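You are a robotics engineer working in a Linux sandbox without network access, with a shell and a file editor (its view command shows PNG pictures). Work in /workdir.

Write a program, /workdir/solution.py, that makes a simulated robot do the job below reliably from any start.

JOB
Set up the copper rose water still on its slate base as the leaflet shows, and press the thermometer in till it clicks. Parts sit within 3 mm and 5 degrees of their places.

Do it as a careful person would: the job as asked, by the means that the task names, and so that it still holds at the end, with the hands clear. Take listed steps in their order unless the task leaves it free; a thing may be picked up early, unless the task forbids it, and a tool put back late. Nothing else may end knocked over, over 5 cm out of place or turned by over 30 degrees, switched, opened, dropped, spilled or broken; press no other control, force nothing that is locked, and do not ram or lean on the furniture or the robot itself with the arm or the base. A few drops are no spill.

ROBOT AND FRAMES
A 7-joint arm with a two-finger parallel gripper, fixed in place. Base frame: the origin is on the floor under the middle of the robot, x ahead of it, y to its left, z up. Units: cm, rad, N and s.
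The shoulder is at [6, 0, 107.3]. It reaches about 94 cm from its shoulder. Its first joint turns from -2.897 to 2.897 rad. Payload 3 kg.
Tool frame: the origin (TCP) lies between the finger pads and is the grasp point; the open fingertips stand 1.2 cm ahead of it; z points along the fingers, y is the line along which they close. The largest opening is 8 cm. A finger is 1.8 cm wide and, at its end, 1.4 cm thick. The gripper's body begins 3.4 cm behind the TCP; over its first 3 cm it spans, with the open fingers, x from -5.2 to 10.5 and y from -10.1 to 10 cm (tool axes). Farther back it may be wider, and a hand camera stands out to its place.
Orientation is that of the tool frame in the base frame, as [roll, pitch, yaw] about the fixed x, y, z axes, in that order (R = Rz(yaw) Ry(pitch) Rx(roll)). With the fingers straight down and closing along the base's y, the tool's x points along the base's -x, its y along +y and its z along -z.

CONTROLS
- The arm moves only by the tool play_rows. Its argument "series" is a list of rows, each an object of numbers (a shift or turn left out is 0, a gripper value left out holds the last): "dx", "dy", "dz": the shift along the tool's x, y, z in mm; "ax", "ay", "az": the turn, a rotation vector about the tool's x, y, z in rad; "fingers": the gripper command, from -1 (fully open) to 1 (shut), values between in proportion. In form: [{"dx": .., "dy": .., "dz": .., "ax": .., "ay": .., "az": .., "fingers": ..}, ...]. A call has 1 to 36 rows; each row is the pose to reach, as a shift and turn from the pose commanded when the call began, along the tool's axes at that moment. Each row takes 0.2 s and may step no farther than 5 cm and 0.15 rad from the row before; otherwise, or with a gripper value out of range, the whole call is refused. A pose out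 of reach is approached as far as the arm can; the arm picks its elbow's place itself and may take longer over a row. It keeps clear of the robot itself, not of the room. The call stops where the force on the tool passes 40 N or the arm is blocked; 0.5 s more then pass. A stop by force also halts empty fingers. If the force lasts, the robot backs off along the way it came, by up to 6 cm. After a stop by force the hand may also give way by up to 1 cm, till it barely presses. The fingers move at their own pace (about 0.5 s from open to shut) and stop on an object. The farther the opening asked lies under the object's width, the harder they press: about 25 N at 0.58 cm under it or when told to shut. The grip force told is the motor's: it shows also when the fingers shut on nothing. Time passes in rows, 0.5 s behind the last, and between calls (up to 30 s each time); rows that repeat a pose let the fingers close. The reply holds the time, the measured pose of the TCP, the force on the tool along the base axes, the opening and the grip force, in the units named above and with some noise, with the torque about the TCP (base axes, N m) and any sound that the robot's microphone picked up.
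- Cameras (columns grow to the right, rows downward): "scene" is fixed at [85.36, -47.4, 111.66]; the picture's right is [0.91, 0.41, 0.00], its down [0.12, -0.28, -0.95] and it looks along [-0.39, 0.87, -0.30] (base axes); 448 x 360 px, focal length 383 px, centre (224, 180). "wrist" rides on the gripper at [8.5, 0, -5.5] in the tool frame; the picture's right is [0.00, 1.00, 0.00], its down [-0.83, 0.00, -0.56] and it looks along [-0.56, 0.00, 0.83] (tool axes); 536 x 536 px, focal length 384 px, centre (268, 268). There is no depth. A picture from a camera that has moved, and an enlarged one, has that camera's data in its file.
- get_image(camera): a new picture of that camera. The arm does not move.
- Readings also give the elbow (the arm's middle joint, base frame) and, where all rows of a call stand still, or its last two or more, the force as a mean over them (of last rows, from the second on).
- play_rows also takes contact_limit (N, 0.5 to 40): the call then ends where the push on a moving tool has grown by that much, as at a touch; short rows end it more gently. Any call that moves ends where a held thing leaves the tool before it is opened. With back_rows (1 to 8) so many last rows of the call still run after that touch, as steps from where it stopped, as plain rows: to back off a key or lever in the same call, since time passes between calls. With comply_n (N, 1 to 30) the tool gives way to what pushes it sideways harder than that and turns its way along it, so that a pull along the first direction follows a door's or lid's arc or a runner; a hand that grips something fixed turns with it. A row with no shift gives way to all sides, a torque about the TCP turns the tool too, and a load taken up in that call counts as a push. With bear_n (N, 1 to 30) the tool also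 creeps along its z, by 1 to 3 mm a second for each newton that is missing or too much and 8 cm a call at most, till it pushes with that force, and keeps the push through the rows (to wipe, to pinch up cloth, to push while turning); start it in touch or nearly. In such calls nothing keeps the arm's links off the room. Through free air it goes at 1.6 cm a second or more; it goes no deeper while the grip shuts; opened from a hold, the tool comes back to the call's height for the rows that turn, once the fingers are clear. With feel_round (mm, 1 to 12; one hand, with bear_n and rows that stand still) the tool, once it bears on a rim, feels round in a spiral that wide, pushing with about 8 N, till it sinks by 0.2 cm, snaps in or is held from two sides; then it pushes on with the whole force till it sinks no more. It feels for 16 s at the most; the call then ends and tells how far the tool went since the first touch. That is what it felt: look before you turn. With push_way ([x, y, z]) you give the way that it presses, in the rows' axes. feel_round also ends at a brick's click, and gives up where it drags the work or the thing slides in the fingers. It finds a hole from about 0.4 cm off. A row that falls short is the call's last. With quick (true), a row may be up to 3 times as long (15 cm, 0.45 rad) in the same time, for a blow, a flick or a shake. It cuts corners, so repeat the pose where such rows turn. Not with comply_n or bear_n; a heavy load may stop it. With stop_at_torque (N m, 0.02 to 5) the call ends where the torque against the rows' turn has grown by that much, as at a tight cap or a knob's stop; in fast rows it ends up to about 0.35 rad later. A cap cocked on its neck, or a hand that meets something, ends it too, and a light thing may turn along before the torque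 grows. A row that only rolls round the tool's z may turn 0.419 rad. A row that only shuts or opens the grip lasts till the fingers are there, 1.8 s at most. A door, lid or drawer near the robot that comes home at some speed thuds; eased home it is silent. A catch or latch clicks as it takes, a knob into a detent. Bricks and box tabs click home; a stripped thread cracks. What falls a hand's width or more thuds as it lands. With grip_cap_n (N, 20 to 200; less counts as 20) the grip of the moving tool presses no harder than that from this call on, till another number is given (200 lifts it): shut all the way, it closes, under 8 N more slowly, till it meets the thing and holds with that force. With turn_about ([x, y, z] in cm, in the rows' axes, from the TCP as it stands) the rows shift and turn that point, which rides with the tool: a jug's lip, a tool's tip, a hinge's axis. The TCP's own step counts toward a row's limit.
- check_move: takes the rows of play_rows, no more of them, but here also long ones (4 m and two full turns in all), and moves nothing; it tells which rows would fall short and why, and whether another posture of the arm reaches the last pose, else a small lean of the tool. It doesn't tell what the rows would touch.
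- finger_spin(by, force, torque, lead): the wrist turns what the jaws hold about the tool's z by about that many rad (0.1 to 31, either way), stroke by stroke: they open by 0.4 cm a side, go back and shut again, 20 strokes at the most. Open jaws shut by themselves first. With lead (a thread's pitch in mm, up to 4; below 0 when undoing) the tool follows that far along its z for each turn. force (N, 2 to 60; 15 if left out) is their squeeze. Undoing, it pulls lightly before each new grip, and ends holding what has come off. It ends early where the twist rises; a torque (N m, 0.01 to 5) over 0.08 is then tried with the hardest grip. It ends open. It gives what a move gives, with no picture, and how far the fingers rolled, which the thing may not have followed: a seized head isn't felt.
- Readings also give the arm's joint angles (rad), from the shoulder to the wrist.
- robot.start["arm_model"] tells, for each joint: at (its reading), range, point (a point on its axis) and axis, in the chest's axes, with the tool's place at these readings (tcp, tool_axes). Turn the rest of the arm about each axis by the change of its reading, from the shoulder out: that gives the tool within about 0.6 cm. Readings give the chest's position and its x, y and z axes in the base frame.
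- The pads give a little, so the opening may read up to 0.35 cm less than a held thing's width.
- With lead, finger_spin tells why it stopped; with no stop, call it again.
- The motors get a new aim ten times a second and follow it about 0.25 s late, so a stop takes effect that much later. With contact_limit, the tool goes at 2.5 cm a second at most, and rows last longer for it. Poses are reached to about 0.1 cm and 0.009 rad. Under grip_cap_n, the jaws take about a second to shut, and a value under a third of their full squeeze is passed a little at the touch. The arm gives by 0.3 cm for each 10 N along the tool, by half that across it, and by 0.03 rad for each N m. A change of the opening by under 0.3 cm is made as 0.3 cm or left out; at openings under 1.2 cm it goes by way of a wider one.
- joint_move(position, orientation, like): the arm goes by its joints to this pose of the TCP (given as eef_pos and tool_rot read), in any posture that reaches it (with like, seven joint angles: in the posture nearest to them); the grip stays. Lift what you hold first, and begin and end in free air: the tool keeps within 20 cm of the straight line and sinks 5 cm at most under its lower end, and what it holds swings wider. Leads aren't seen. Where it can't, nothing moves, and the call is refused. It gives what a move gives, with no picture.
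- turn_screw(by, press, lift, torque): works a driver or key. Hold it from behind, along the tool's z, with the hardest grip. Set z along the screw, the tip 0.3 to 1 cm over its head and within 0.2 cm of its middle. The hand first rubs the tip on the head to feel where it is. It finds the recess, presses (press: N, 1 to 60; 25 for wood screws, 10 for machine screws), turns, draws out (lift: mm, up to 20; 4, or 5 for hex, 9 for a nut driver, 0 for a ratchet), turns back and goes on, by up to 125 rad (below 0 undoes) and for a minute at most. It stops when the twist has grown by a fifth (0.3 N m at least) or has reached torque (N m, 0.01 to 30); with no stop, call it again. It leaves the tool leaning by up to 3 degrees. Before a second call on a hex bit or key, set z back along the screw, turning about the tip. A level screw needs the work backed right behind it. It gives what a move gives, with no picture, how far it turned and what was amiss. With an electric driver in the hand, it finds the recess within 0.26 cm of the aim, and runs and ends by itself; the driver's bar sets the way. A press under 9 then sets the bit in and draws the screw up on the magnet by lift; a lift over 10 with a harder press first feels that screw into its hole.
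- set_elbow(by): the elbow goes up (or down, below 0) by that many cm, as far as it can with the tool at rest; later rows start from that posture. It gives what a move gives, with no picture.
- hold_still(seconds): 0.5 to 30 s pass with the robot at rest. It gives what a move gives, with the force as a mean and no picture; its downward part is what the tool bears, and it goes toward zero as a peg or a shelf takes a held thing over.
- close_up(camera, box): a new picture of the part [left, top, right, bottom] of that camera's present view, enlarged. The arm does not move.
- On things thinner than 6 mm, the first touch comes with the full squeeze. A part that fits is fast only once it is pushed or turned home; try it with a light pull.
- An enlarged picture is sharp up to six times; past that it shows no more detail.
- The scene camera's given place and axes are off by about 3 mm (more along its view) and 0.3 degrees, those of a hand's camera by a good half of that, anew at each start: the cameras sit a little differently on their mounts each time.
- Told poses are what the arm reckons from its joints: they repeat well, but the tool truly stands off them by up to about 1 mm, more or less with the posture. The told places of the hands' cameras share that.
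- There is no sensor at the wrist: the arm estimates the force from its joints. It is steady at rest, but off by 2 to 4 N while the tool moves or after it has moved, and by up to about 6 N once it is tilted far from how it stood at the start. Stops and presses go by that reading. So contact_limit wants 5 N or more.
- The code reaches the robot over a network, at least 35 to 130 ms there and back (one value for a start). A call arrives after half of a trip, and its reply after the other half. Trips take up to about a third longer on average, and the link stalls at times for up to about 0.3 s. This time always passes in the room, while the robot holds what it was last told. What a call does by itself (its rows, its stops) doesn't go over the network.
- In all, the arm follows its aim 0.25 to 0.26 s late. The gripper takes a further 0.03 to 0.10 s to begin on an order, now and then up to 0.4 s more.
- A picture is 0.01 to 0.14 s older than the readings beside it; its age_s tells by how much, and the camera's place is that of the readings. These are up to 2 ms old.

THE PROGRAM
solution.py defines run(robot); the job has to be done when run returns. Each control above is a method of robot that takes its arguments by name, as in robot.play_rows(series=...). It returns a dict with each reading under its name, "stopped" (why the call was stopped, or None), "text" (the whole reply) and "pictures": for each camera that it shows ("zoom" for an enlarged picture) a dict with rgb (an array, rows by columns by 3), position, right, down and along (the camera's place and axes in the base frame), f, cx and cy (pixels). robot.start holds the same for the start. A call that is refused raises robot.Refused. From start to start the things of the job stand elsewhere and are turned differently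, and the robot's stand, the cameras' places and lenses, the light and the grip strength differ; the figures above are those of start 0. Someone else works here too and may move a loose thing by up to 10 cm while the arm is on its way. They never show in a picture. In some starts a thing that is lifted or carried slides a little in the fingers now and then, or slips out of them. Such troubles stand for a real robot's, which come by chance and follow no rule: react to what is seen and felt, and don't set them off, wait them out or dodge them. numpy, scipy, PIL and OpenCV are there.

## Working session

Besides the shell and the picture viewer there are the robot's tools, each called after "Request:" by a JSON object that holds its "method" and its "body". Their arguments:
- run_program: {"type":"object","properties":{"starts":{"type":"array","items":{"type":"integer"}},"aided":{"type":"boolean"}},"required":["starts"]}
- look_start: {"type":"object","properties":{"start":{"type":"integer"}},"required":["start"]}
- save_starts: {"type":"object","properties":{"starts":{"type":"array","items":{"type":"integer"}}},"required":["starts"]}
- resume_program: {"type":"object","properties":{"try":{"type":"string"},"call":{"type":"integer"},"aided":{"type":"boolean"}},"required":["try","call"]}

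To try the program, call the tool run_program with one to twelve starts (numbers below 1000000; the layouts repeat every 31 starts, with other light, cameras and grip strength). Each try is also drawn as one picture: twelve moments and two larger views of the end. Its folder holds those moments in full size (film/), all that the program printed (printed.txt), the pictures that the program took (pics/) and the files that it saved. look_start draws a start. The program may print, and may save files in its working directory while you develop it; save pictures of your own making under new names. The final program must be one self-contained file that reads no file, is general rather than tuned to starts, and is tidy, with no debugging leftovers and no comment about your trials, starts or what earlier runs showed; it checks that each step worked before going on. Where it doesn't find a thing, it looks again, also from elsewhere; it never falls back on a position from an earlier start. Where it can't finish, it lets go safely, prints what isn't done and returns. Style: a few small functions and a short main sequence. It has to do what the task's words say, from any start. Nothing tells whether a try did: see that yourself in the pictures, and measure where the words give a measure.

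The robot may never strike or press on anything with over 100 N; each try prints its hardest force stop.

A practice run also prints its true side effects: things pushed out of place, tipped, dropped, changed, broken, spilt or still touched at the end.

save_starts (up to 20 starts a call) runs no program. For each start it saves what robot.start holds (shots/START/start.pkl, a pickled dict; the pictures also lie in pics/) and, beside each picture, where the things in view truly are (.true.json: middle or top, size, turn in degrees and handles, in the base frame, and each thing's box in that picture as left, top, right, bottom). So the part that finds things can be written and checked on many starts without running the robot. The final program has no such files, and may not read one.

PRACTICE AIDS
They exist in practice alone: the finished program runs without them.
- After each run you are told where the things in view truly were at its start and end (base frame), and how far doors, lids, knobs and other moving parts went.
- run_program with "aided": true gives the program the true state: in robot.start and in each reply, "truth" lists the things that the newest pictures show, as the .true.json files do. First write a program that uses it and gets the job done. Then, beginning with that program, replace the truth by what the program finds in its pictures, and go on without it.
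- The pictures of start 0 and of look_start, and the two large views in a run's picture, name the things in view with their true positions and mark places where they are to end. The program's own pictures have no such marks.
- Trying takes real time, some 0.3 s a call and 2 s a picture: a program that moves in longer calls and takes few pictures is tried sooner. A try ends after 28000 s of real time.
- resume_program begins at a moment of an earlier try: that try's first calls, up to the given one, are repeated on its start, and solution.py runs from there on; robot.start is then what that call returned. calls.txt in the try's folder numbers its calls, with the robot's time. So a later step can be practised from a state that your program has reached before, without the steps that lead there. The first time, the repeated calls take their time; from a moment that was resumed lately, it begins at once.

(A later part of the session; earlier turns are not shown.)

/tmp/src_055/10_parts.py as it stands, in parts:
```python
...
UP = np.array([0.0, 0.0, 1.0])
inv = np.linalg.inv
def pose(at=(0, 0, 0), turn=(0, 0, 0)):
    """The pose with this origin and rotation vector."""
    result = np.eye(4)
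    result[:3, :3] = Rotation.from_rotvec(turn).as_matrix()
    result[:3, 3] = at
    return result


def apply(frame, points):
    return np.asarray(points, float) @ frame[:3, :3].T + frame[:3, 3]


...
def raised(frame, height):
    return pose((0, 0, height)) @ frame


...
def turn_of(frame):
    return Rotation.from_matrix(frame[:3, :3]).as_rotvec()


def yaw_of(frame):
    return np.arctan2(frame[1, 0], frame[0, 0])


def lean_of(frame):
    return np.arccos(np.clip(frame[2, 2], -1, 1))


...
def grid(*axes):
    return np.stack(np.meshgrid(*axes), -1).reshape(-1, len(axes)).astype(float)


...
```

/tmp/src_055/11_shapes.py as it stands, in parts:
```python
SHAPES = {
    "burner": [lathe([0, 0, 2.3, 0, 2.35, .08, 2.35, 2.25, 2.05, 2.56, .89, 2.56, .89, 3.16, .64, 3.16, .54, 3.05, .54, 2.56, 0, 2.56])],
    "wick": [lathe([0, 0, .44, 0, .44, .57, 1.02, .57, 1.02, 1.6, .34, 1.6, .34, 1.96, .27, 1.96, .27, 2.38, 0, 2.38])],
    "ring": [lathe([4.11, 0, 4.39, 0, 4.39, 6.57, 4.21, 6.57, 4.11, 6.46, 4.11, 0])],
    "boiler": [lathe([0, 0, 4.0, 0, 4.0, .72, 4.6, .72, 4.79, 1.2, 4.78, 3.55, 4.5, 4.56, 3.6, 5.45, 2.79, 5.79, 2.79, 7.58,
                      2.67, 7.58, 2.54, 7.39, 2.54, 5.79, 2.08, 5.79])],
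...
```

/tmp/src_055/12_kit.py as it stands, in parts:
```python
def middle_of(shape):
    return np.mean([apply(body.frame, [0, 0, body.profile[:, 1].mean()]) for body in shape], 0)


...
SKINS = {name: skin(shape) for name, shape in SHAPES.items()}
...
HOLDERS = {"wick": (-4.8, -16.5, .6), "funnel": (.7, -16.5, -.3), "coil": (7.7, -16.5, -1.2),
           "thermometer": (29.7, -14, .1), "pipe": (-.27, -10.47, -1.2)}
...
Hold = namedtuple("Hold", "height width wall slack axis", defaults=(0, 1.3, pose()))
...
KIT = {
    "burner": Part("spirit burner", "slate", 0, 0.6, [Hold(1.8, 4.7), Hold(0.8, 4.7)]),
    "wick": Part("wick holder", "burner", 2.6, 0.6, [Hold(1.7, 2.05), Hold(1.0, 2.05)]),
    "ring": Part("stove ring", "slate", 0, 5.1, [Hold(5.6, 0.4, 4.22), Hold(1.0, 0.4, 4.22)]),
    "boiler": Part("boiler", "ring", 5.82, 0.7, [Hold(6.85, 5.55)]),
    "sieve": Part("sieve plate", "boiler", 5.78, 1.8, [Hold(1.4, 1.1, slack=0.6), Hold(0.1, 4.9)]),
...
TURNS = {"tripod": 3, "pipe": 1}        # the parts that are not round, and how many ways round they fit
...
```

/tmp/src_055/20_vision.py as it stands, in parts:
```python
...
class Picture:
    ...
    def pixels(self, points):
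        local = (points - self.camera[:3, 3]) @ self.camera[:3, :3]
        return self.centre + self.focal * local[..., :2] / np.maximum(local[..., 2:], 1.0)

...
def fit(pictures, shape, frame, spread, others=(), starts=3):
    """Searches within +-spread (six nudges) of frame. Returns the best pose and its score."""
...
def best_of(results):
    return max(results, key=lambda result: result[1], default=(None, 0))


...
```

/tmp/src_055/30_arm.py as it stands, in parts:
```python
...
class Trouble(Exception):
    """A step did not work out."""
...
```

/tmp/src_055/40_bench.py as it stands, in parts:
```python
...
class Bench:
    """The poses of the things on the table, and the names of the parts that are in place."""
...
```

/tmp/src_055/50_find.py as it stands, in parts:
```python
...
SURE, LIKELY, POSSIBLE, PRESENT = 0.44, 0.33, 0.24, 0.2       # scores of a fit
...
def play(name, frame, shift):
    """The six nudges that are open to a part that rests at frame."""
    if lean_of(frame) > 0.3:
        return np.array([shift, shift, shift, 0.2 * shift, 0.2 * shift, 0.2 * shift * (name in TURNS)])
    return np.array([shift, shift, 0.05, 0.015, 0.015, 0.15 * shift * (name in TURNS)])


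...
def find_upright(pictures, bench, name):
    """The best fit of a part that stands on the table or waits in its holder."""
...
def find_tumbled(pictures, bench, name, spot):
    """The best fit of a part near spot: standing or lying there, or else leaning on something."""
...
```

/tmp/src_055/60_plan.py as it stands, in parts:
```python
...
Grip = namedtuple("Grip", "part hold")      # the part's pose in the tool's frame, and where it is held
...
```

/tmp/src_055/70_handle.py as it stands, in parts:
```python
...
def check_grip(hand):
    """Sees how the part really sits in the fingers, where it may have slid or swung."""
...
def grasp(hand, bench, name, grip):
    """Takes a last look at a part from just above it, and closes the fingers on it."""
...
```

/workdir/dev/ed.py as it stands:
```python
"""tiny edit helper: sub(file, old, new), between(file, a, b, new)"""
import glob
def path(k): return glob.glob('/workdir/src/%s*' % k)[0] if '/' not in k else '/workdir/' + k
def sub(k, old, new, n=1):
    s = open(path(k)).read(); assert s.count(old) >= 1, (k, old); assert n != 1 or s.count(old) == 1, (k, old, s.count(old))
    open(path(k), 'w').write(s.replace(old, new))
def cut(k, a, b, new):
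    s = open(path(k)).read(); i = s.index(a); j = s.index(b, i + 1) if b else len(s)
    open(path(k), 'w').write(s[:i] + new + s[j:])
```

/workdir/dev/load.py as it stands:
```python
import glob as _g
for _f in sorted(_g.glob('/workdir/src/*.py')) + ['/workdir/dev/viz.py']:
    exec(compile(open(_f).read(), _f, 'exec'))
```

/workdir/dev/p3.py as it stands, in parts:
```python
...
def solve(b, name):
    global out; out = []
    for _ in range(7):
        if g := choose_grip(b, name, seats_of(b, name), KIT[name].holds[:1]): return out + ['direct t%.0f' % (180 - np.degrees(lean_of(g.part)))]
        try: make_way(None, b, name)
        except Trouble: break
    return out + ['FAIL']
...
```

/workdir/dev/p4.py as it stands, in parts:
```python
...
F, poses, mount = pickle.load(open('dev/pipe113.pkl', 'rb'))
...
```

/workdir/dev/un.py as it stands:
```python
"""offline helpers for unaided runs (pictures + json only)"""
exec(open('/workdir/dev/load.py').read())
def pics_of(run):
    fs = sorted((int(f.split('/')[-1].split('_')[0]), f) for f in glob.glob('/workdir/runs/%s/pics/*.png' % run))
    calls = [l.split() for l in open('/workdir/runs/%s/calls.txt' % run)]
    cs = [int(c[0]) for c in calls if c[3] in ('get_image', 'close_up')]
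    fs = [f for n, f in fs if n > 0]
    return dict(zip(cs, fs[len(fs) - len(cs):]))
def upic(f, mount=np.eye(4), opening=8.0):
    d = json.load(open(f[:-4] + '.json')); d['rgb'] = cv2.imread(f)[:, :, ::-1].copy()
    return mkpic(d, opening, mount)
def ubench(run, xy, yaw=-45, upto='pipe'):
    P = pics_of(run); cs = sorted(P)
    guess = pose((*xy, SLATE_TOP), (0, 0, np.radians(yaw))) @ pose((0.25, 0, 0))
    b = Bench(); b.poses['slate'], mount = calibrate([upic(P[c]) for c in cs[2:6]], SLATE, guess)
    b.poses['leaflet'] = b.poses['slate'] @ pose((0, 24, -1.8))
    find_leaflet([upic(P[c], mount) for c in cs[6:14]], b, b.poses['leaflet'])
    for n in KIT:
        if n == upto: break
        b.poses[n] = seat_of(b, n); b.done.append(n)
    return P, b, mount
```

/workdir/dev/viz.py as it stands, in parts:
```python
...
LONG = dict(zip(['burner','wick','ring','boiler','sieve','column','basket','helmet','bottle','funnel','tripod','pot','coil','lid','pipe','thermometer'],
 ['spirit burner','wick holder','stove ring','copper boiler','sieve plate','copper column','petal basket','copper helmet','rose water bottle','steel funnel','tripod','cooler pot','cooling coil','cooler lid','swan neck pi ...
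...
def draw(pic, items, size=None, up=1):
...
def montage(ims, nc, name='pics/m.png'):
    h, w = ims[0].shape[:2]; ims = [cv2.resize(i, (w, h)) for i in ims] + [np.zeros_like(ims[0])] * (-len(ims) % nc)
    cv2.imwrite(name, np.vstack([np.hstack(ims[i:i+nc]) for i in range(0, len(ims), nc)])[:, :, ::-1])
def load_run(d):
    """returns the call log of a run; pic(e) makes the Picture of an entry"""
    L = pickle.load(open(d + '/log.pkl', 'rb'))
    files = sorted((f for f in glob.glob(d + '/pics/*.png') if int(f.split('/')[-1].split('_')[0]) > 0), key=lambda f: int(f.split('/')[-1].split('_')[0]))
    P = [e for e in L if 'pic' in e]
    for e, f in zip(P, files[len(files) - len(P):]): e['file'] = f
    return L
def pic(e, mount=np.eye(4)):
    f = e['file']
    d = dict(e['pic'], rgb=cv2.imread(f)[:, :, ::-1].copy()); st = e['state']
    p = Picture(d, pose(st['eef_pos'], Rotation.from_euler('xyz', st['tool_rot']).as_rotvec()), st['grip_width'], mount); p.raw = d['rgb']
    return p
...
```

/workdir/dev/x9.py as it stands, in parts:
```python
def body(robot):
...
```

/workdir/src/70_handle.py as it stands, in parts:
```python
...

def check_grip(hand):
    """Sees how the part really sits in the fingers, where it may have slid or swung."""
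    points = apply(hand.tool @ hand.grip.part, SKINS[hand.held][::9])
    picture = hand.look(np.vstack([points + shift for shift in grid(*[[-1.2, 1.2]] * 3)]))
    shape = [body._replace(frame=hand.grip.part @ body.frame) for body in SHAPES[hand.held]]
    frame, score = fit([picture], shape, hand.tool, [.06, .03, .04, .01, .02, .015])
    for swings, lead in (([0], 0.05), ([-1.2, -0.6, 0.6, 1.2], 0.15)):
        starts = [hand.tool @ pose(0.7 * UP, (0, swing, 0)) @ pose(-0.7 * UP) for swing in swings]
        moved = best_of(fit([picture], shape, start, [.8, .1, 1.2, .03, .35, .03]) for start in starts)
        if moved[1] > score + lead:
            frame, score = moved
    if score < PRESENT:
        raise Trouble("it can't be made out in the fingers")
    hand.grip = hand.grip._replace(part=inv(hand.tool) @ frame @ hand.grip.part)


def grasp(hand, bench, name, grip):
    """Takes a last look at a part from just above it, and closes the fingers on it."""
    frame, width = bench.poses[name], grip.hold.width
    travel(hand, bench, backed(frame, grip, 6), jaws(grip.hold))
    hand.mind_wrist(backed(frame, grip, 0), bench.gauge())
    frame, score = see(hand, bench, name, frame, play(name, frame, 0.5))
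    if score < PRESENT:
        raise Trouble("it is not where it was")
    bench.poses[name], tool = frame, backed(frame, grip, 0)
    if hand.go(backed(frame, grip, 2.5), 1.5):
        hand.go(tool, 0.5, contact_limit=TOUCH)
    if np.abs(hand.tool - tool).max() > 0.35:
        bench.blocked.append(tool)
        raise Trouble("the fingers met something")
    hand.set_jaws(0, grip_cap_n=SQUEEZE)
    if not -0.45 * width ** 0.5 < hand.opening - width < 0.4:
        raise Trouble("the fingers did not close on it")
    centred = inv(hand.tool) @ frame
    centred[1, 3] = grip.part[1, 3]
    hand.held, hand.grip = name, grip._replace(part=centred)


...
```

View /workdir/pics/m.png

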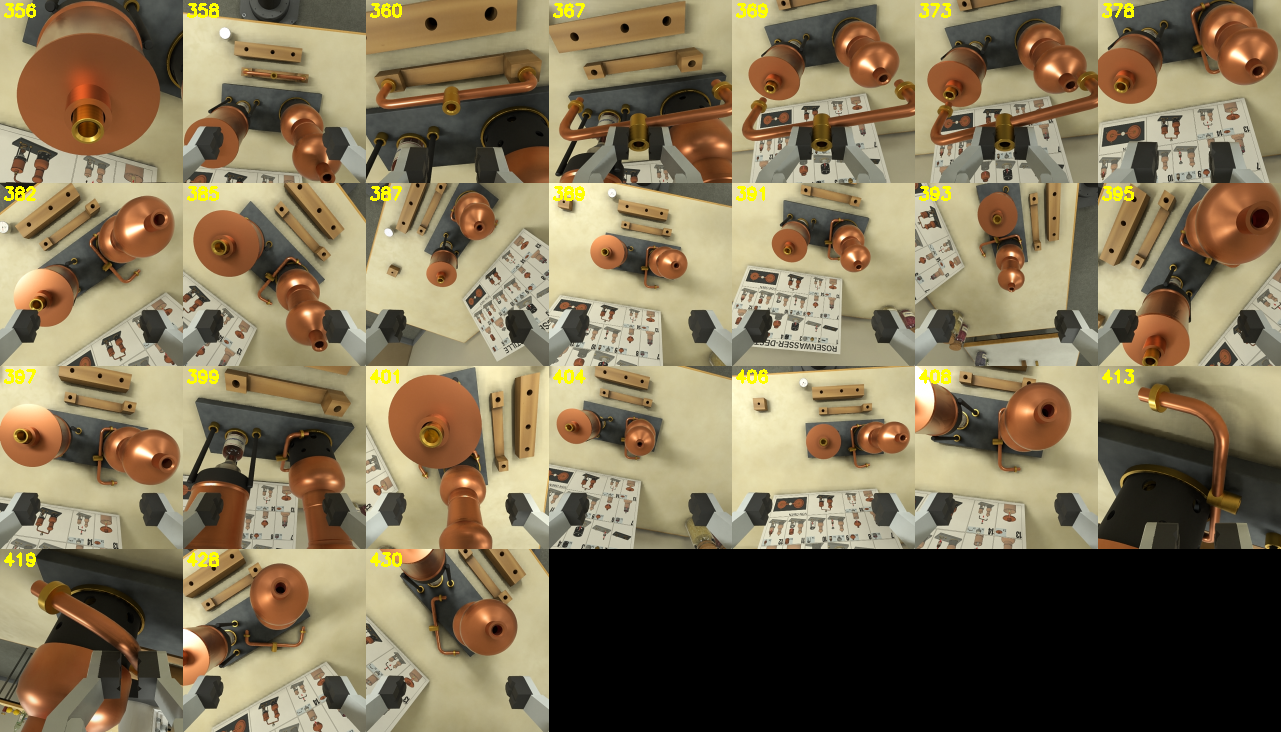

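View /workdir/runs/055_start257/film.png

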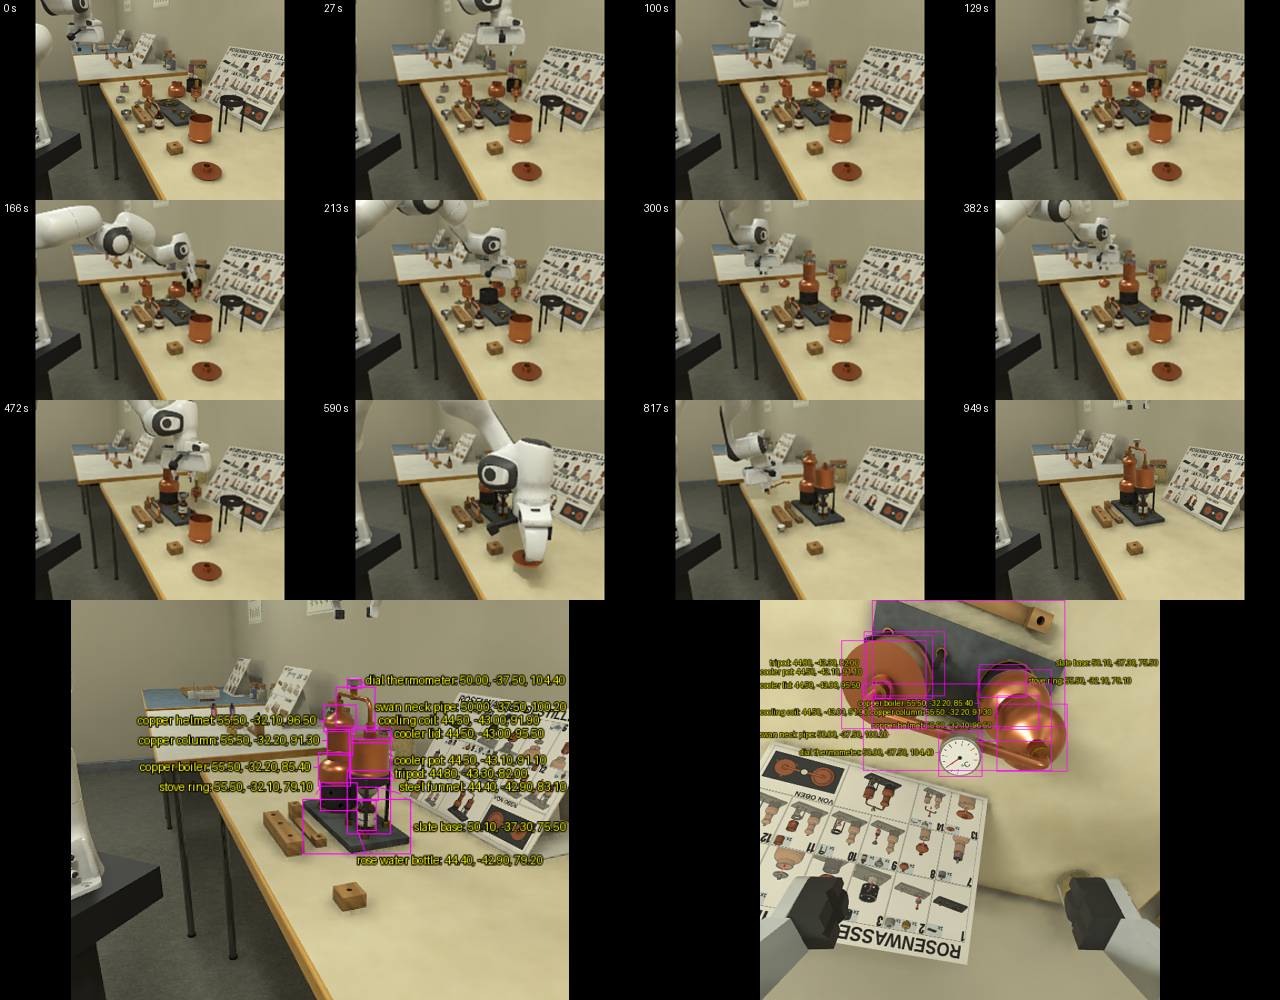

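```bash
cd /workdir && cat dev/viz.py; python3 - <<'P'
import cv2, numpy as np
ims = [cv2.resize(cv2.imread('runs/055_start257/pics/%d_zoom.png' % n), (640, 640)) for n in (367, 369, 373, 378)]
cv2.imwrite('pics/m.png', np.vstack([np.hstack(ims[:2]), np.hstack(ims[2:])]))
P
```

```text
import pickle, time, glob, json
np.set_printoptions(precision=3, suppress=True, linewidth=200)
LONG = dict(zip(['burner','wick','ring','boiler','sieve','column','basket','helmet','bottle','funnel','tripod','pot','coil','lid','pipe','thermometer'],
 ['spirit burner','wick holder','stove ring','copper boiler','sieve plate','copper column','petal basket','copper helmet','rose water bottle','steel funnel','tripod','cooler pot','cooling coil','cooler lid','swan neck pipe','dial thermometer']))
def true_pose(x):
    c = np.array([*x['centre'][:2], x['foot_top_z'][0]]); a = np.radians(x['yaw'])
    F = pose(c, (0, 0, a))
    if x['name'] == 'tripod': F = F @ pose((0, -0.47, 0))
    return F
CAMF = np.eye(4); CAMF[:3] = np.column_stack([[0,1,0],[-0.8266,0,-0.5628],[-0.5628,0,0.8266],[8.5,0,-5.5]])
def mkpic(d, opening=8.0, mount=np.eye(4), far=False):
    p = Picture(d, np.eye(4), opening, mount); p.tool = p.told @ inv(CAMF) if not far else pose((0,0,-500)); p.raw = d['rgb']; return p
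def draw(pic, items, size=None, up=1):
    im = np.ascontiguousarray(getattr(pic, 'raw', pic.rgb.astype(np.uint8))).copy()
    if up != 1: im = cv2.resize(im, None, fx=up, fy=up, interpolation=cv2.INTER_CUBIC)
    for it in items:
        shape, F = it[:2]; col = it[2] if len(it) > 2 else (0, 255, 255)
        P, N = outline(pic, shape, F, it[3] if len(it) > 3 else ())
        for u in (pic.pixels(apply(F, P)) + .5) * up - .5:
            cv2.circle(im, (int(u[0]*16), int(u[1]*16)), 16, col, -1, cv2.LINE_AA, 4)
    return im if size is None else cv2.resize(im, size, interpolation=cv2.INTER_AREA)
def montage(ims, nc, name='pics/m.png'):
    h, w = ims[0].shape[:2]; ims = [cv2.resize(i, (w, h)) for i in ims] + [np.zeros_like(ims[0])] * (-len(ims) % nc)
    cv2.imwrite(name, np.vstack([np.hstack(ims[i:i+nc]) for i in range(0, len(ims), nc)])[:, :, ::-1])
def load_run(d):
    """returns the call log of a run; pic(e) makes the Picture of an entry"""
    L = pickle.load(open(d + '/log.pkl', 'rb'))
    files = sorted((f for f in glob.glob(d + '/pics/*.png') if int(f.split('/')[-1].split('_')[0]) > 0), key=lambda f: int(f.split('/')[-1].split('_')[0]))
    P = [e for e in L if 'pic' in e]
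    for e, f in zip(P, files[len(files) - len(P):]): e['file'] = f
    return L
def pic(e, mount=np.eye(4)):
    f = e['file']
    d = dict(e['pic'], rgb=cv2.imread(f)[:, :, ::-1].copy()); st = e['state']
    p = Picture(d, pose(st['eef_pos'], Rotation.from_euler('xyz', st['tool_rot']).as_rotvec()), st['grip_width'], mount); p.raw = d['rgb']
    return p
def truth_of(e): 
    t = {x['name']: x for x in e['truth']}
    return {n: true_pose(t[l]) for n, l in LONG.items() if l in t}
```

View /workdir/pics/m.png

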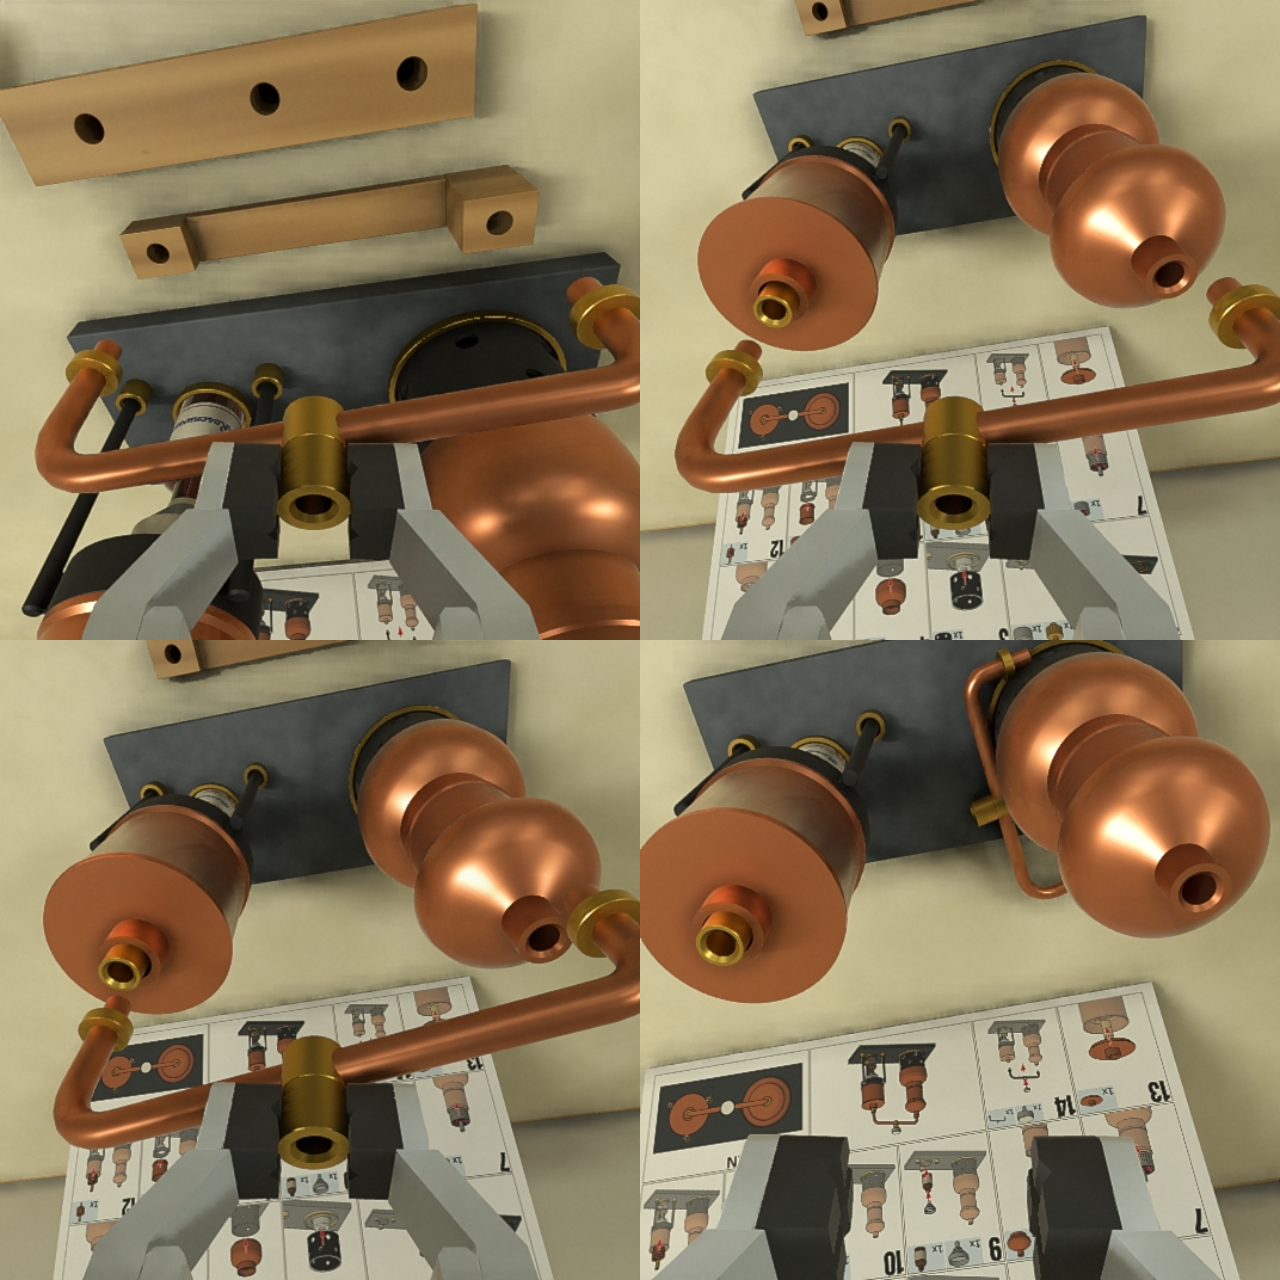

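```bash
cd /workdir && cat > dev/u13.py <<'P'
exec(open('/workdir/dev/un.py').read())
P, b, mount = ubench('055_start257', (50.1, -37.3), -135, 'pipe')
S = b.poses['slate']; print(S[:3, 3], np.degrees(yaw_of(S)))
p = upic(P[320], mount, 2.86)
F, s = fit([p], SHAPES['pipe'], S @ pose(HOLDERS['pipe']), play('pipe', S, 0.5)); print('see', s, (inv(S) @ F)[:3, 3], turn_of(inv(S) @ F))
pl = upic(P[326], mount, 1.5)
part = inv(raised(pl.tool, -8)) @ F; part[1, 3] = 0; print('part', part[:3, 3], turn_of(part))
class H:
    held = 'pipe'
    def look(s, a): return s.p
h = H(); h.grip = Grip(part, KIT['pipe'].holds[0]); ims = []
for c in (326, 328, 332):
    h.p = upic(P[c], mount, 1.5); h.tool = h.p.tool; g = h.grip.part
    shape = [body._replace(frame=g @ body.frame) for body in SHAPES['pipe']]
    for sp in ([.06, .03, .04, .01, .02, .015], [.06, .03, .04, .01, .02, .3], [.06, .03, .04, .01, .06, .3], [.8, .1, 1.2, .03, .35, .03], [.3, .1, .3, .1, .2, .3]):
        f, s = fit([h.p], shape, h.tool, sp); d = inv(h.tool) @ f; print('  ', c, sp, '%.2f' % s, d[:3, 3].round(2), turn_of(d).round(3))
    check_grip(h); d = h.grip.part @ inv(g); W = h.tool @ h.grip.part
    print(c, d[:3, 3].round(2), turn_of(d).round(3), 'legs', apply(W, [[-7.75, 0, 2.08], [7.75, 0, 0]]).round(2).tolist())
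    ims.append(draw(h.p, [(SHAPES['pipe'], W)], (640, 640)))
montage(ims[1:], 2)
P
python3 dev/u13.py
```

```text
[ 49.847 -37.382  75.803] -134.9703087151097
see 0.5858893 [ -0.211 -10.487  -1.23 ] [-0.004 -0.002 -0.   ]
part [-0.116  0.     7.719] [-2.033  2.385 -0.004]
   326 [0.06, 0.03, 0.04, 0.01, 0.02, 0.015] 0.26 [ 0.06  0.01 -0.01] [-0.012  0.009 -0.006]
   326 [0.06, 0.03, 0.04, 0.01, 0.02, 0.3] 0.65 [0.02 0.   0.01] [ 0.001  0.014 -0.087]
   326 [0.06, 0.03, 0.04, 0.01, 0.06, 0.3] 0.65 [0.03 0.   0.01] [ 0.001  0.013 -0.087]
   326 [0.8, 0.1, 1.2, 0.03, 0.35, 0.03] 0.34 [ 0.23  0.02 -0.15] [ 0.029  0.064 -0.033]
   326 [0.3, 0.1, 0.3, 0.1, 0.2, 0.3] 0.65 [0.02 0.   0.02] [ 0.001  0.015 -0.087]
326 [ 0.23  0.02 -0.15] [ 0.029  0.064 -0.033] legs [[47.44, -23.74, 84.67], [36.73, -35.0, 82.89]]
   328 [0.06, 0.03, 0.04, 0.01, 0.02, 0.015] 0.41 [-0.05  0.01  0.03] [-0.008 -0.024 -0.018]
   328 [0.06, 0.03, 0.04, 0.01, 0.02, 0.3] 0.43 [-0.03 -0.    0.  ] [-0.009 -0.031 -0.021]
   328 [0.06, 0.03, 0.04, 0.01, 0.06, 0.3] 0.46 [-0.07  0.    0.04] [-0.014 -0.033 -0.027]
   328 [0.8, 0.1, 1.2, 0.03, 0.35, 0.03] 0.50 [-0.11  0.02  0.07] [-0.02 -0.05 -0.04]
   328 [0.3, 0.1, 0.3, 0.1, 0.2, 0.3] 0.67 [-0.21  0.01  0.15] [-0.031 -0.052 -0.053]
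328 [-0.11  0.02  0.07] [-0.02 -0.05 -0.04] legs [[54.51, -31.02, 102.65], [44.19, -42.57, 100.51]]
   332 [0.06, 0.03, 0.04, 0.01, 0.02, 0.015] 0.25 [-0.08 -0.01  0.05] [-0.     0.018 -0.011]
   332 [0.06, 0.03, 0.04, 0.01, 0.02, 0.3] 0.57 [-0.1  -0.01  0.07] [-0.002  0.02  -0.132]
   332 [0.06, 0.03, 0.04, 0.01, 0.06, 0.3] 0.59 [-0.12  0.01  0.08] [ 0.001  0.024 -0.131]
   332 [0.8, 0.1, 1.2, 0.03, 0.35, 0.03] 0.19 [ 0.53 -0.    0.69] [-0.025 -0.034 -0.032]
   332 [0.3, 0.1, 0.3, 0.1, 0.2, 0.3] 0.60 [-0.17  0.01  0.11] [ 0.002  0.032 -0.133]
332 [-0.08 -0.01  0.05] [-0.     0.018 -0.011] legs [[54.39, -30.86, 101.23], [44.22, -42.51, 98.93]]
```

View /workdir/pics/m.png

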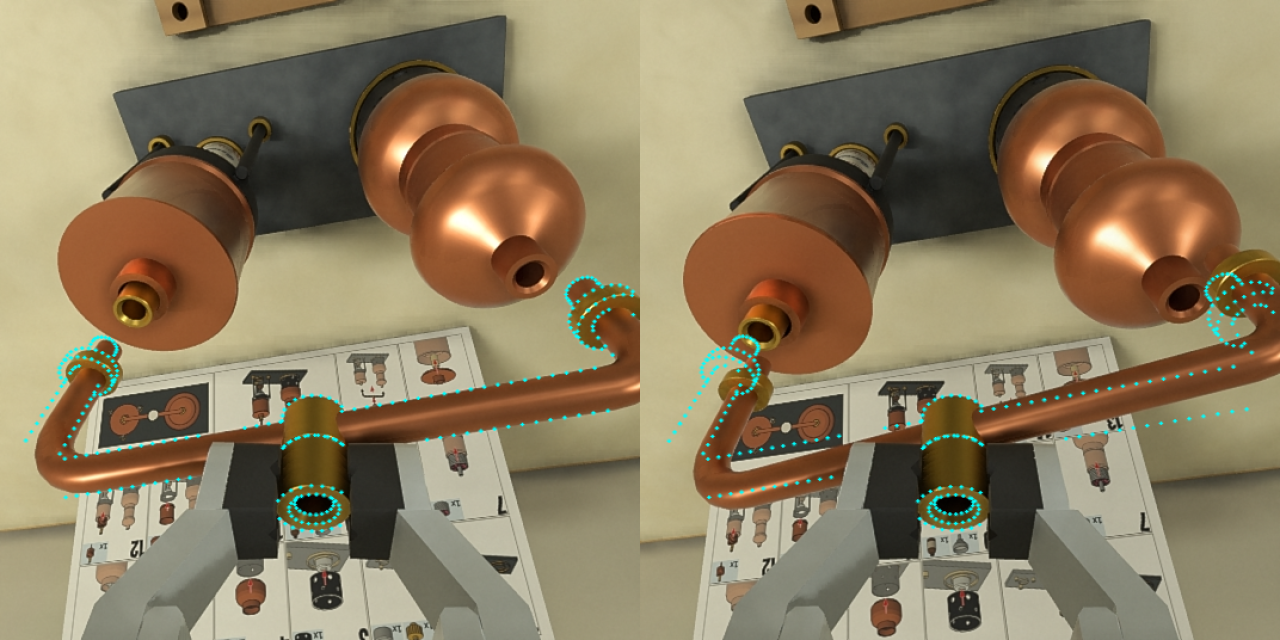

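```bash
cd /workdir && cat > dev/g3.py <<'P'
exec(open('/workdir/dev/load.py').read())
import sys
def variant(picture, tool, grip, name, a, b):
    shape = [body._replace(frame=grip.part @ body.frame) for body in SHAPES[name]]
    twist = np.r_[0, 0, 0, np.abs(grip.part @ grip.hold.axis)[:3, 2]] * (name in TURNS and not grip.hold.wall)
    frame, score = fit([picture], shape, tool, [.06, .03, .04, .01, .02, .015] + a * twist)
    for swings, lead in (([0], 0.05), ([-1.2, -0.6, 0.6, 1.2], 0.15)):
        starts = [tool @ pose(0.7 * UP, (0, swing, 0)) @ pose(-0.7 * UP) for swing in swings]
        moved = best_of(fit([picture], shape, start, [.8, .1, 1.2, .03, .35, .03] + b * twist) for start in starts)
        if moved[1] > score + lead: frame, score = moved
    return frame @ grip.part, score
LEGS = np.array([[-7.75, 0, 2.08], [7.75, 0, 0]])
cases = []
for d in sorted(glob.glob('runs/0[2-4]*/log.pkl')):
    for e in load_run(d[:-8]):
        if e['tag'] == 'grip pipe' and 'guess' in e and 'file' in e and 'mount' in e: cases.append((d[5:17], e))
print(len(cases)); rng = np.random.default_rng(int(sys.argv[1]))
V = ((0, 0), (.25, 0), (.25, .1), (.25, .2)); R = []
for d, e in cases[int(sys.argv[1])::2][::int(sys.argv[2])]:
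    p = pic(e, e['mount']); hold = Hold(*e['hold']); base = Grip(inv(p.tool) @ e['guess'], hold)
    ref, s0 = variant(p, p.tool, base, 'pipe', .25, 0); row = []
    x = [x for x in e['truth'] or [] if x['name'] == LONG['pipe']]
    old = e['fit']; yaws = [((np.degrees(yaw_of(F)) - x[0]['yaw'] + 180) % 360 - 180) if x else np.nan for F in (old, ref)]
    for kind in ('twist', 'slide', 'both'):
        part = inv(p.tool) @ ref
        if kind != 'slide': part = part @ hold.axis @ pose(turn=rng.choice([-1, 1]) * rng.uniform(.05, .2) * UP) @ inv(hold.axis)
        if kind != 'twist': part = pose((rng.uniform(-.4, .4), 0, rng.uniform(-.8, .2)), (0, rng.uniform(-.2, .2), 0)) @ part
        row.append([np.abs(apply(variant(p, p.tool, Grip(part, hold), 'pipe', *v)[0], LEGS) - apply(ref, LEGS)).max() for v in V])
    R.append(row); print(d, e['n'], 'h%.1f s%.2f' % (hold.height, s0), 'old-new %.2f' % np.abs(apply(old, LEGS) - apply(ref, LEGS)).max(), np.round(yaws, 1), np.round(row, 2).tolist(), flush=True)
print((np.array(R) < 0.15).mean(0))
P
export OMP_NUM_THREADS=1; (timeout 560 python3 dev/g3.py 0 2 > /tmp/g0.txt 2>&1 & timeout 560 python3 dev/g3.py 1 2 > /tmp/g1.txt 2>&1; wait); cat /tmp/g0.txt /tmp/g1.txt
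```

```text
39
021_start0/l 487 h7.5 s0.64 old-new 0.01 [0.1 0.1] [[0.87, 0.01, 0.01, 0.01], [0.01, 0.01, 0.01, 0.01], [1.15, 0.03, 0.03, 0.03]]
023_start14/ 346 h7.5 s0.62 old-new 0.01 [-0.1 -0.1] [[4.1, 0.01, 0.01, 0.01], [0.01, 0.01, 0.0, 0.01], [1.4, 0.04, 0.04, 0.04]]
023_start17/ 355 h7.5 s0.63 old-new 0.01 [0. 0.] [[1.19, 0.01, 0.01, 0.01], [0.0, 0.0, 0.01, 0.0], [1.78, 1.78, 0.22, 0.01]]
023_start25/ 420 h7.5 s0.65 old-new 0.00 [-0.1 -0.1] [[2.27, 0.01, 0.01, 0.01], [0.04, 0.03, 0.03, 0.03], [1.65, 1.65, 0.01, 0.01]]
031_start113 73 h3.3 s0.38 old-new 0.05 [-1.1 -1. ] [[1.98, 1.98, 1.08, 1.08], [0.4, 0.74, 1.25, 1.4], [1.11, 1.11, 1.76, 2.25]]
031_start113 236 h7.5 s0.63 old-new 0.02 [0.1 0.1] [[0.36, 0.05, 0.05, 0.05], [0.02, 0.02, 0.02, 0.02], [1.17, 2.0, 0.72, 0.45]]
031_start113 396 h7.5 s0.63 old-new 0.02 [0. 0.] [[1.25, 0.03, 0.03, 0.03], [0.01, 0.01, 0.01, 0.0], [0.02, 0.02, 0.01, 0.0]]
032_start120 76 h7.5 s0.63 old-new 0.01 [nan nan] [[0.77, 0.01, 0.01, 0.01], [0.01, 0.01, 0.01, 0.01], [0.95, 0.99, 0.01, 0.01]]
033_start113 112 h3.3 s0.36 old-new 2.35 [-2.8 -1.7] [[2.95, 0.63, 0.63, 0.63], [0.68, 0.68, 0.55, 0.55], [2.91, 0.92, 0.92, 0.92]]
035_start113 53 h7.5 s0.64 old-new 0.00 [-0.3 -0.3] [[1.05, 0.15, 0.15, 0.15], [0.03, 0.03, 0.01, 0.03], [1.99, 1.56, 1.56, 0.02]]
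[[0.  0.7 0.7 0.7]
 [0.8 0.8 0.8 0.8]
 [0.1 0.3 0.5 0.7]]
39
021_start0/l 489 h7.5 s0.63 old-new 0.02 [0.3 0.4] [[1.14, 0.02, 0.02, 0.02], [0.01, 0.01, 0.01, 0.01], [0.91, 0.48, 0.01, 0.01]]
023_start14/ 348 h7.5 s0.61 old-new 0.01 [0. 0.] [[1.14, 0.01, 0.01, 0.01], [0.01, 0.01, 0.0, 0.0], [0.86, 0.86, 0.01, 0.01]]
023_start17/ 357 h7.5 s0.64 old-new 0.02 [-0.1 -0.1] [[1.23, 0.01, 0.01, 0.01], [0.01, 0.01, 0.01, 0.01], [2.38, 0.7, 0.9, 0.01]]
023_start25/ 422 h7.5 s0.67 old-new 0.01 [0.5 0.4] [[0.59, 0.01, 0.01, 0.01], [0.01, 0.01, 0.0, 0.0], [2.32, 2.35, 0.25, 0.01]]
031_start113 75 h3.3 s0.31 old-new 0.88 [-1.3 -1. ] [[1.94, 1.43, 1.43, 1.43], [1.01, 1.01, 2.45, 3.09], [2.4, 2.4, 0.72, 0.72]]
031_start113 238 h7.5 s0.62 old-new 0.03 [0.1 0.1] [[0.71, 0.12, 0.12, 0.12], [0.09, 0.09, 0.09, 0.09], [1.52, 1.52, 0.1, 0.08]]
031_start113 398 h7.5 s0.63 old-new 0.03 [0.1 0.1] [[0.06, 0.09, 0.09, 0.09], [0.02, 0.02, 0.25, 0.01], [1.75, 1.75, 0.02, 0.02]]
032_start120 78 h7.5 s0.67 old-new 0.01 [nan nan] [[2.03, 0.02, 0.02, 0.02], [0.01, 0.01, 0.01, 0.01], [1.56, 1.56, 0.81, 0.01]]
035_start113 22 h7.5 s0.62 old-new 0.01 [0.1 0.1] [[1.05, 0.08, 0.08, 0.08], [0.01, 0.01, 0.01, 0.03], [3.0, 1.72, 4.34, 1.72]]
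038_start210 348 h7.5 s0.60 old-new 0.02 [0.4 0.3] [[1.03, 0.02, 0.02, 0.02], [0.01, 0.01, 0.01, 0.01], [2.0, 2.0, 0.94, 0.01]]
[[0.1 0.9 0.9 0.9]
 [0.9 0.9 0.8 0.9]
 [0.  0.  0.4 0.8]]
```

```bash
cd /workdir && python3 - <<'P'
import sys; sys.path.insert(0,'dev')
from ed import *
cut('70', 'def check_grip(hand):', 'def grasp(', '''def check_grip(hand):
    """Sees how the part really sits in the fingers, where it may have slid, swung or twisted."""
    part, hold = hand.grip
    points = apply(hand.tool @ part, SKINS[hand.held][::9])
    picture = hand.look(np.vstack([points + shift for shift in grid(*[[-1.2, 1.2]] * 3)]))
    shape = [body._replace(frame=part @ body.frame) for body in SHAPES[hand.held]]
    twist = np.r_[0, 0, 0, np.abs(part @ hold.axis)[:3, 2]] * 0.22 * (hand.held in TURNS and not hold.wall)
    frame, score = fit([picture], shape, hand.tool, twist + [.06, .03, .04, .01, .02, .015])
    for swings, lead in (([0], 0.05), ([-1.2, -0.6, 0.6, 1.2], 0.15)):
        starts = [hand.tool @ pose(0.7 * UP, (0, swing, 0)) @ pose(-0.7 * UP) for swing in swings]
        moved = best_of(fit([picture], shape, start, twist + [.8, .1, 1.2, .03, .35, .03]) for start in starts)
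        if moved[1] > score + lead:
            frame, score = moved
    if score < PRESENT:
        raise Trouble("it can't be made out in the fingers")
    hand.grip = Grip(inv(hand.tool) @ frame @ part, hold)


''')
P
cat dev/p4.py | head -60; cat > dev/u14.py <<'P'
exec(open('/workdir/dev/un.py').read())
P, b, mount = ubench('055_start261', (40.9, 46.5), -45, 'funnel')
cs = sorted(P); pics = [upic(P[c], mount) for c in cs[6:14]]
for n in KIT:
    if n not in b.poses and n != 'funnel': b.poses[n], s = find_upright(pics, b, n)
pics = [upic(P[c], mount) for c in (237, 239, 241, 243)]
F, s = find_tumbled(pics, b, 'funnel', np.array([23.5, 44.3, 74.])); b.poses['funnel'] = F
print(s, (inv(b.poses['slate']) @ F).round(2), np.degrees(lean_of(F)), apply(F, middle_of(SHAPES['funnel'])))
pickle.dump((b.poses, b.done, mount), open('/tmp/b261.pkl', 'wb'))
open('dev/_state.py', 'w').write('POSES = %r\nDONE = %r\nMOUNT = %r\n' % ({k: v.tolist() for k, v in b.poses.items()}, b.done, mount.tolist()))
ims = []
for p in pics:
    im = draw(p, [(SHAPES['funnel'], F)], up=3); u = (p.pixels(apply(F, middle_of(SHAPES['funnel']))) * 3).astype(int); ims.append(im[max(u[1] - 220, 0):u[1] + 220, max(u[0] - 220, 0):u[0] + 220])
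montage(ims, 4)
P
python3 dev/u14.py
```

```text
"""planner on upside-down parts and the lying pipe"""
exec(open('/workdir/dev/p3.py').read().split("if __name__")[0])
def settle(name, seat):
    leans = np.linspace(0, np.pi, 91); r, z = np.vstack([b.profile for b in SHAPES[name]]).T - [[0], [SKINS[name][:, 2].mean()]]
    h = np.r_[np.inf, (np.outer(np.sin(leans), r) - np.outer(np.cos(leans), z)).max(1), np.inf]; k = 1 + int(round(lean_of(seat) / np.pi * 90))
    while (j := k - 1 + h[k - 1:k + 2].argmin()) != k: k = j
    return leans[k - 1]
def set_aside(hand, b, name, grip, seats):
    c, seat = best_seat(name, seats, grip, b.gauge(name)); out.append('%s->%.0f(h%.1f t%.0f c%.0f)' % (name, np.degrees(lean_of(seat)), grip.hold.height, 180 - np.degrees(lean_of(grip.part)), c + awkwardness(name, b.poses[name], grip, b.gauge(name))))
    if name not in TURNS and lean_of(seat) > 0.01: seat = resting(name, tipped(seat, settle(name, seat)), np.r_[apply(seat, middle_of(SHAPES[name]))[:2], TABLE])
    b.poses[name] = seat
F, poses, mount = pickle.load(open('dev/pipe113.pkl', 'rb'))
def bench_upto(name):
    b = Bench(); b.poses = {k: poses[k] for k in ('slate', 'leaflet')}
    for n in KIT:
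        if n == name: break
        b.poses[n] = seat_of(b, n); b.done.append(n)
    return b
S = poses['slate']
if __name__ == '__main__':
  for a in sys.argv[1:]:
    t = time.time()
    if a == 'pipe':
        b = bench_upto('pipe'); b.poses['pipe'] = S @ pose((-4.7, -6.67, -0.38), (1.654, -0.035, 0.03)); print(solve(b, 'pipe'), '%.0fs' % (time.time() - t), flush=True); continue
    name, lean = a.split(':')
    for xy in ((21, -9), (-25, 5)):
        t = time.time(); b = bench_upto(name); b.poses[name] = resting(name, pose(turn=(0, np.radians(float(lean)), 0)), apply(S, (*xy, -1.8)))
        print(a, xy, solve(b, name), '%.0fs' % (time.time() - t), flush=True)
0.45461111426353457 [[  0.45   0.34   0.82 -12.48]
 [ -0.18   0.94  -0.29 -13.11]
 [ -0.87  -0.02   0.49  -1.52]
 [  0.     0.     0.     1.  ]] 60.784926662565894 [23.67  44.344 75.199]
```

View /workdir/pics/m.png

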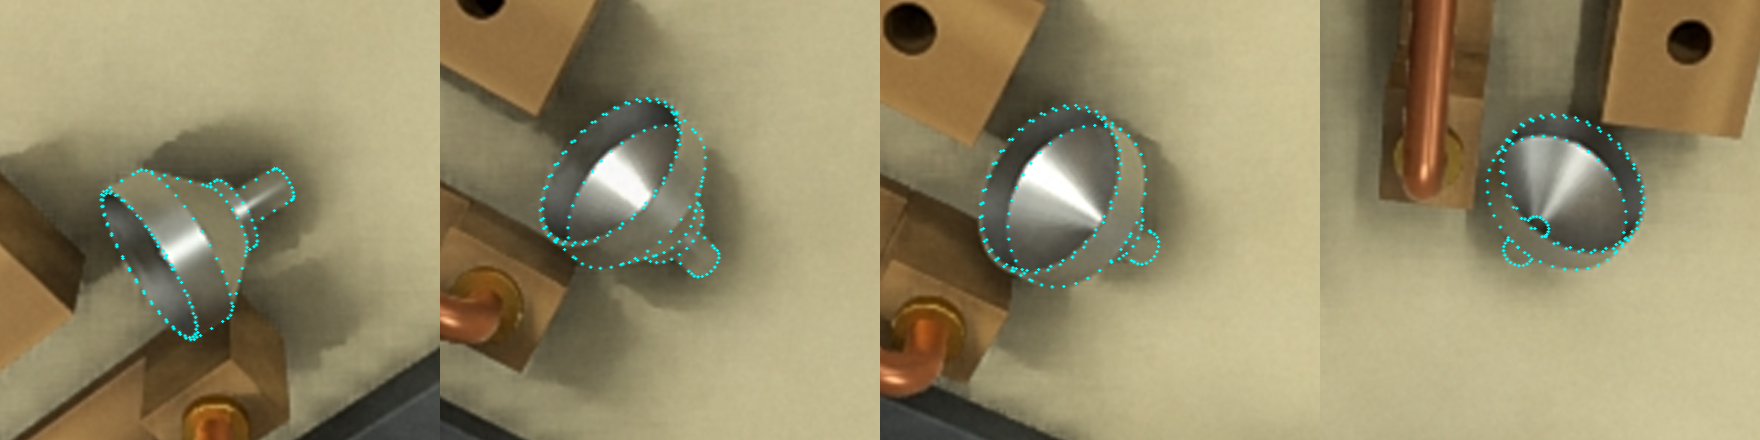

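```bash
cd /workdir && cat dev/p3.py | head -40; cat > dev/u15.py <<'P'
exec(open('/workdir/dev/mc.py').read().split("if __name__")[0])
base = list(KIT['funnel'].holds)
for extra in ([], [Hold(0.7, 0.9)], [Hold(0.7, 0.9, slack=0.8)], [Hold(1.65, 1.9, slack=0.8)], [Hold(3.6, 0.1, 2.07, 0.9)], [Hold(3.6, 4.2, slack=0.7)]):
    b = Bench(); b.poses, b.done, _ = pickle.load(open('/tmp/b261.pkl', 'rb')); t = time.time()
    KIT['funnel'] = KIT['funnel']._replace(holds=base + extra)
    print([tuple(h)[:4] for h in extra], solve(b, 'funnel'), '%.0fs' % (time.time() - t), flush=True)
P
python3 dev/u15.py
```

```text
"""planner on logged hard cases"""
exec(open('/workdir/dev/load.py').read())
import sys
def cases():
    for d in sorted(glob.glob('runs/022*')):
        for name, poses in pickle.load(open(d + '/drops.pkl', 'rb')):
            if lean_of(poses[name]) > 0.1: yield d[5:], name, poses
    for d, name in (('021_start26', 'tripod'), ('021_start25', 'basket'), ('021_start2', 'bottle'), ('021_start7', 'bottle'), ('021_start6', 'pot'), ('021_start10', 'wick')):
        L = pickle.load(open('runs/%s/log.pkl' % d, 'rb'))
        e = [e for e in L if 'done' in e and list(KIT).index(name) == len(e['done']) and (name == 'basket' or lean_of(e['poses'][name]) > 0.1)][0]
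        yield d, name, e['poses']
def set_aside(hand, b, name, grip, seats):
    c, seat = best_seat(name, seats, grip, b.gauge(name)); out.append('%s->%.0f(h%.1f t%.0f c%.0f)' % (name, np.degrees(lean_of(seat)), grip.hold.height, 180 - np.degrees(lean_of(grip.part)), c + awkwardness(name, b.poses[name], grip, b.gauge(name))))
    if lean_of(seat) < 1.5: seat = resting(name, tipped(seat, 0), np.r_[seat[:2, 3], TABLE])
    b.poses[name] = seat
def shift_leaflet(hand, b, name):
    out.append('leaflet'); b.leaflet_shifted = True; L = b.poses['leaflet']; side = np.sign(apply(inv(L), b.poses[name][:3, 3])[0])
    b.poses['leaflet'] = L @ pose((-side * 15, 0, 0), (0, 0, side * 0.11)) @ pose((side * 15, 0, 0))
def solve(b, name):
    global out; out = []
    for _ in range(7):
        if g := choose_grip(b, name, seats_of(b, name), KIT[name].holds[:1]): return out + ['direct t%.0f' % (180 - np.degrees(lean_of(g.part)))]
        try: make_way(None, b, name)
        except Trouble: break
    return out + ['FAIL']
if __name__ == '__main__':
  for i, (d, name, poses) in enumerate(cases()):
    if i % 2 != int(sys.argv[1]): continue
    b = Bench(); b.poses = {k: v for k, v in poses.items() if v[2, 3] > 1}; t = time.time()
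    for n in KIT:
        if n == name: break
        b.poses[n] = seat_of(b, n); b.done.append(n)
    print(d, name, 'lean %.0f' % np.degrees(lean_of(b.poses[name])), apply(inv(b.poses['slate']), b.poses[name][:3, 3]).round(1), solve(b, name), '%.0fs' % (time.time() - t), flush=True)
[] ['FAIL'] 21s
[(0.7, 0.9, 0, 1.3)] ['FAIL'] 28s
[(0.7, 0.9, 0, 0.8)] ['FAIL'] 29s
[(1.65, 1.9, 0, 0.8)] ['FAIL'] 29s
[(3.6, 0.1, 2.07, 0.9)] ['pipe->90(h7.5 t30)', 'funnel->0(h3.6 t40)', 'direct t0'] 31s
[(3.6, 4.2, 0, 0.7)] ['FAIL'] 26s
```

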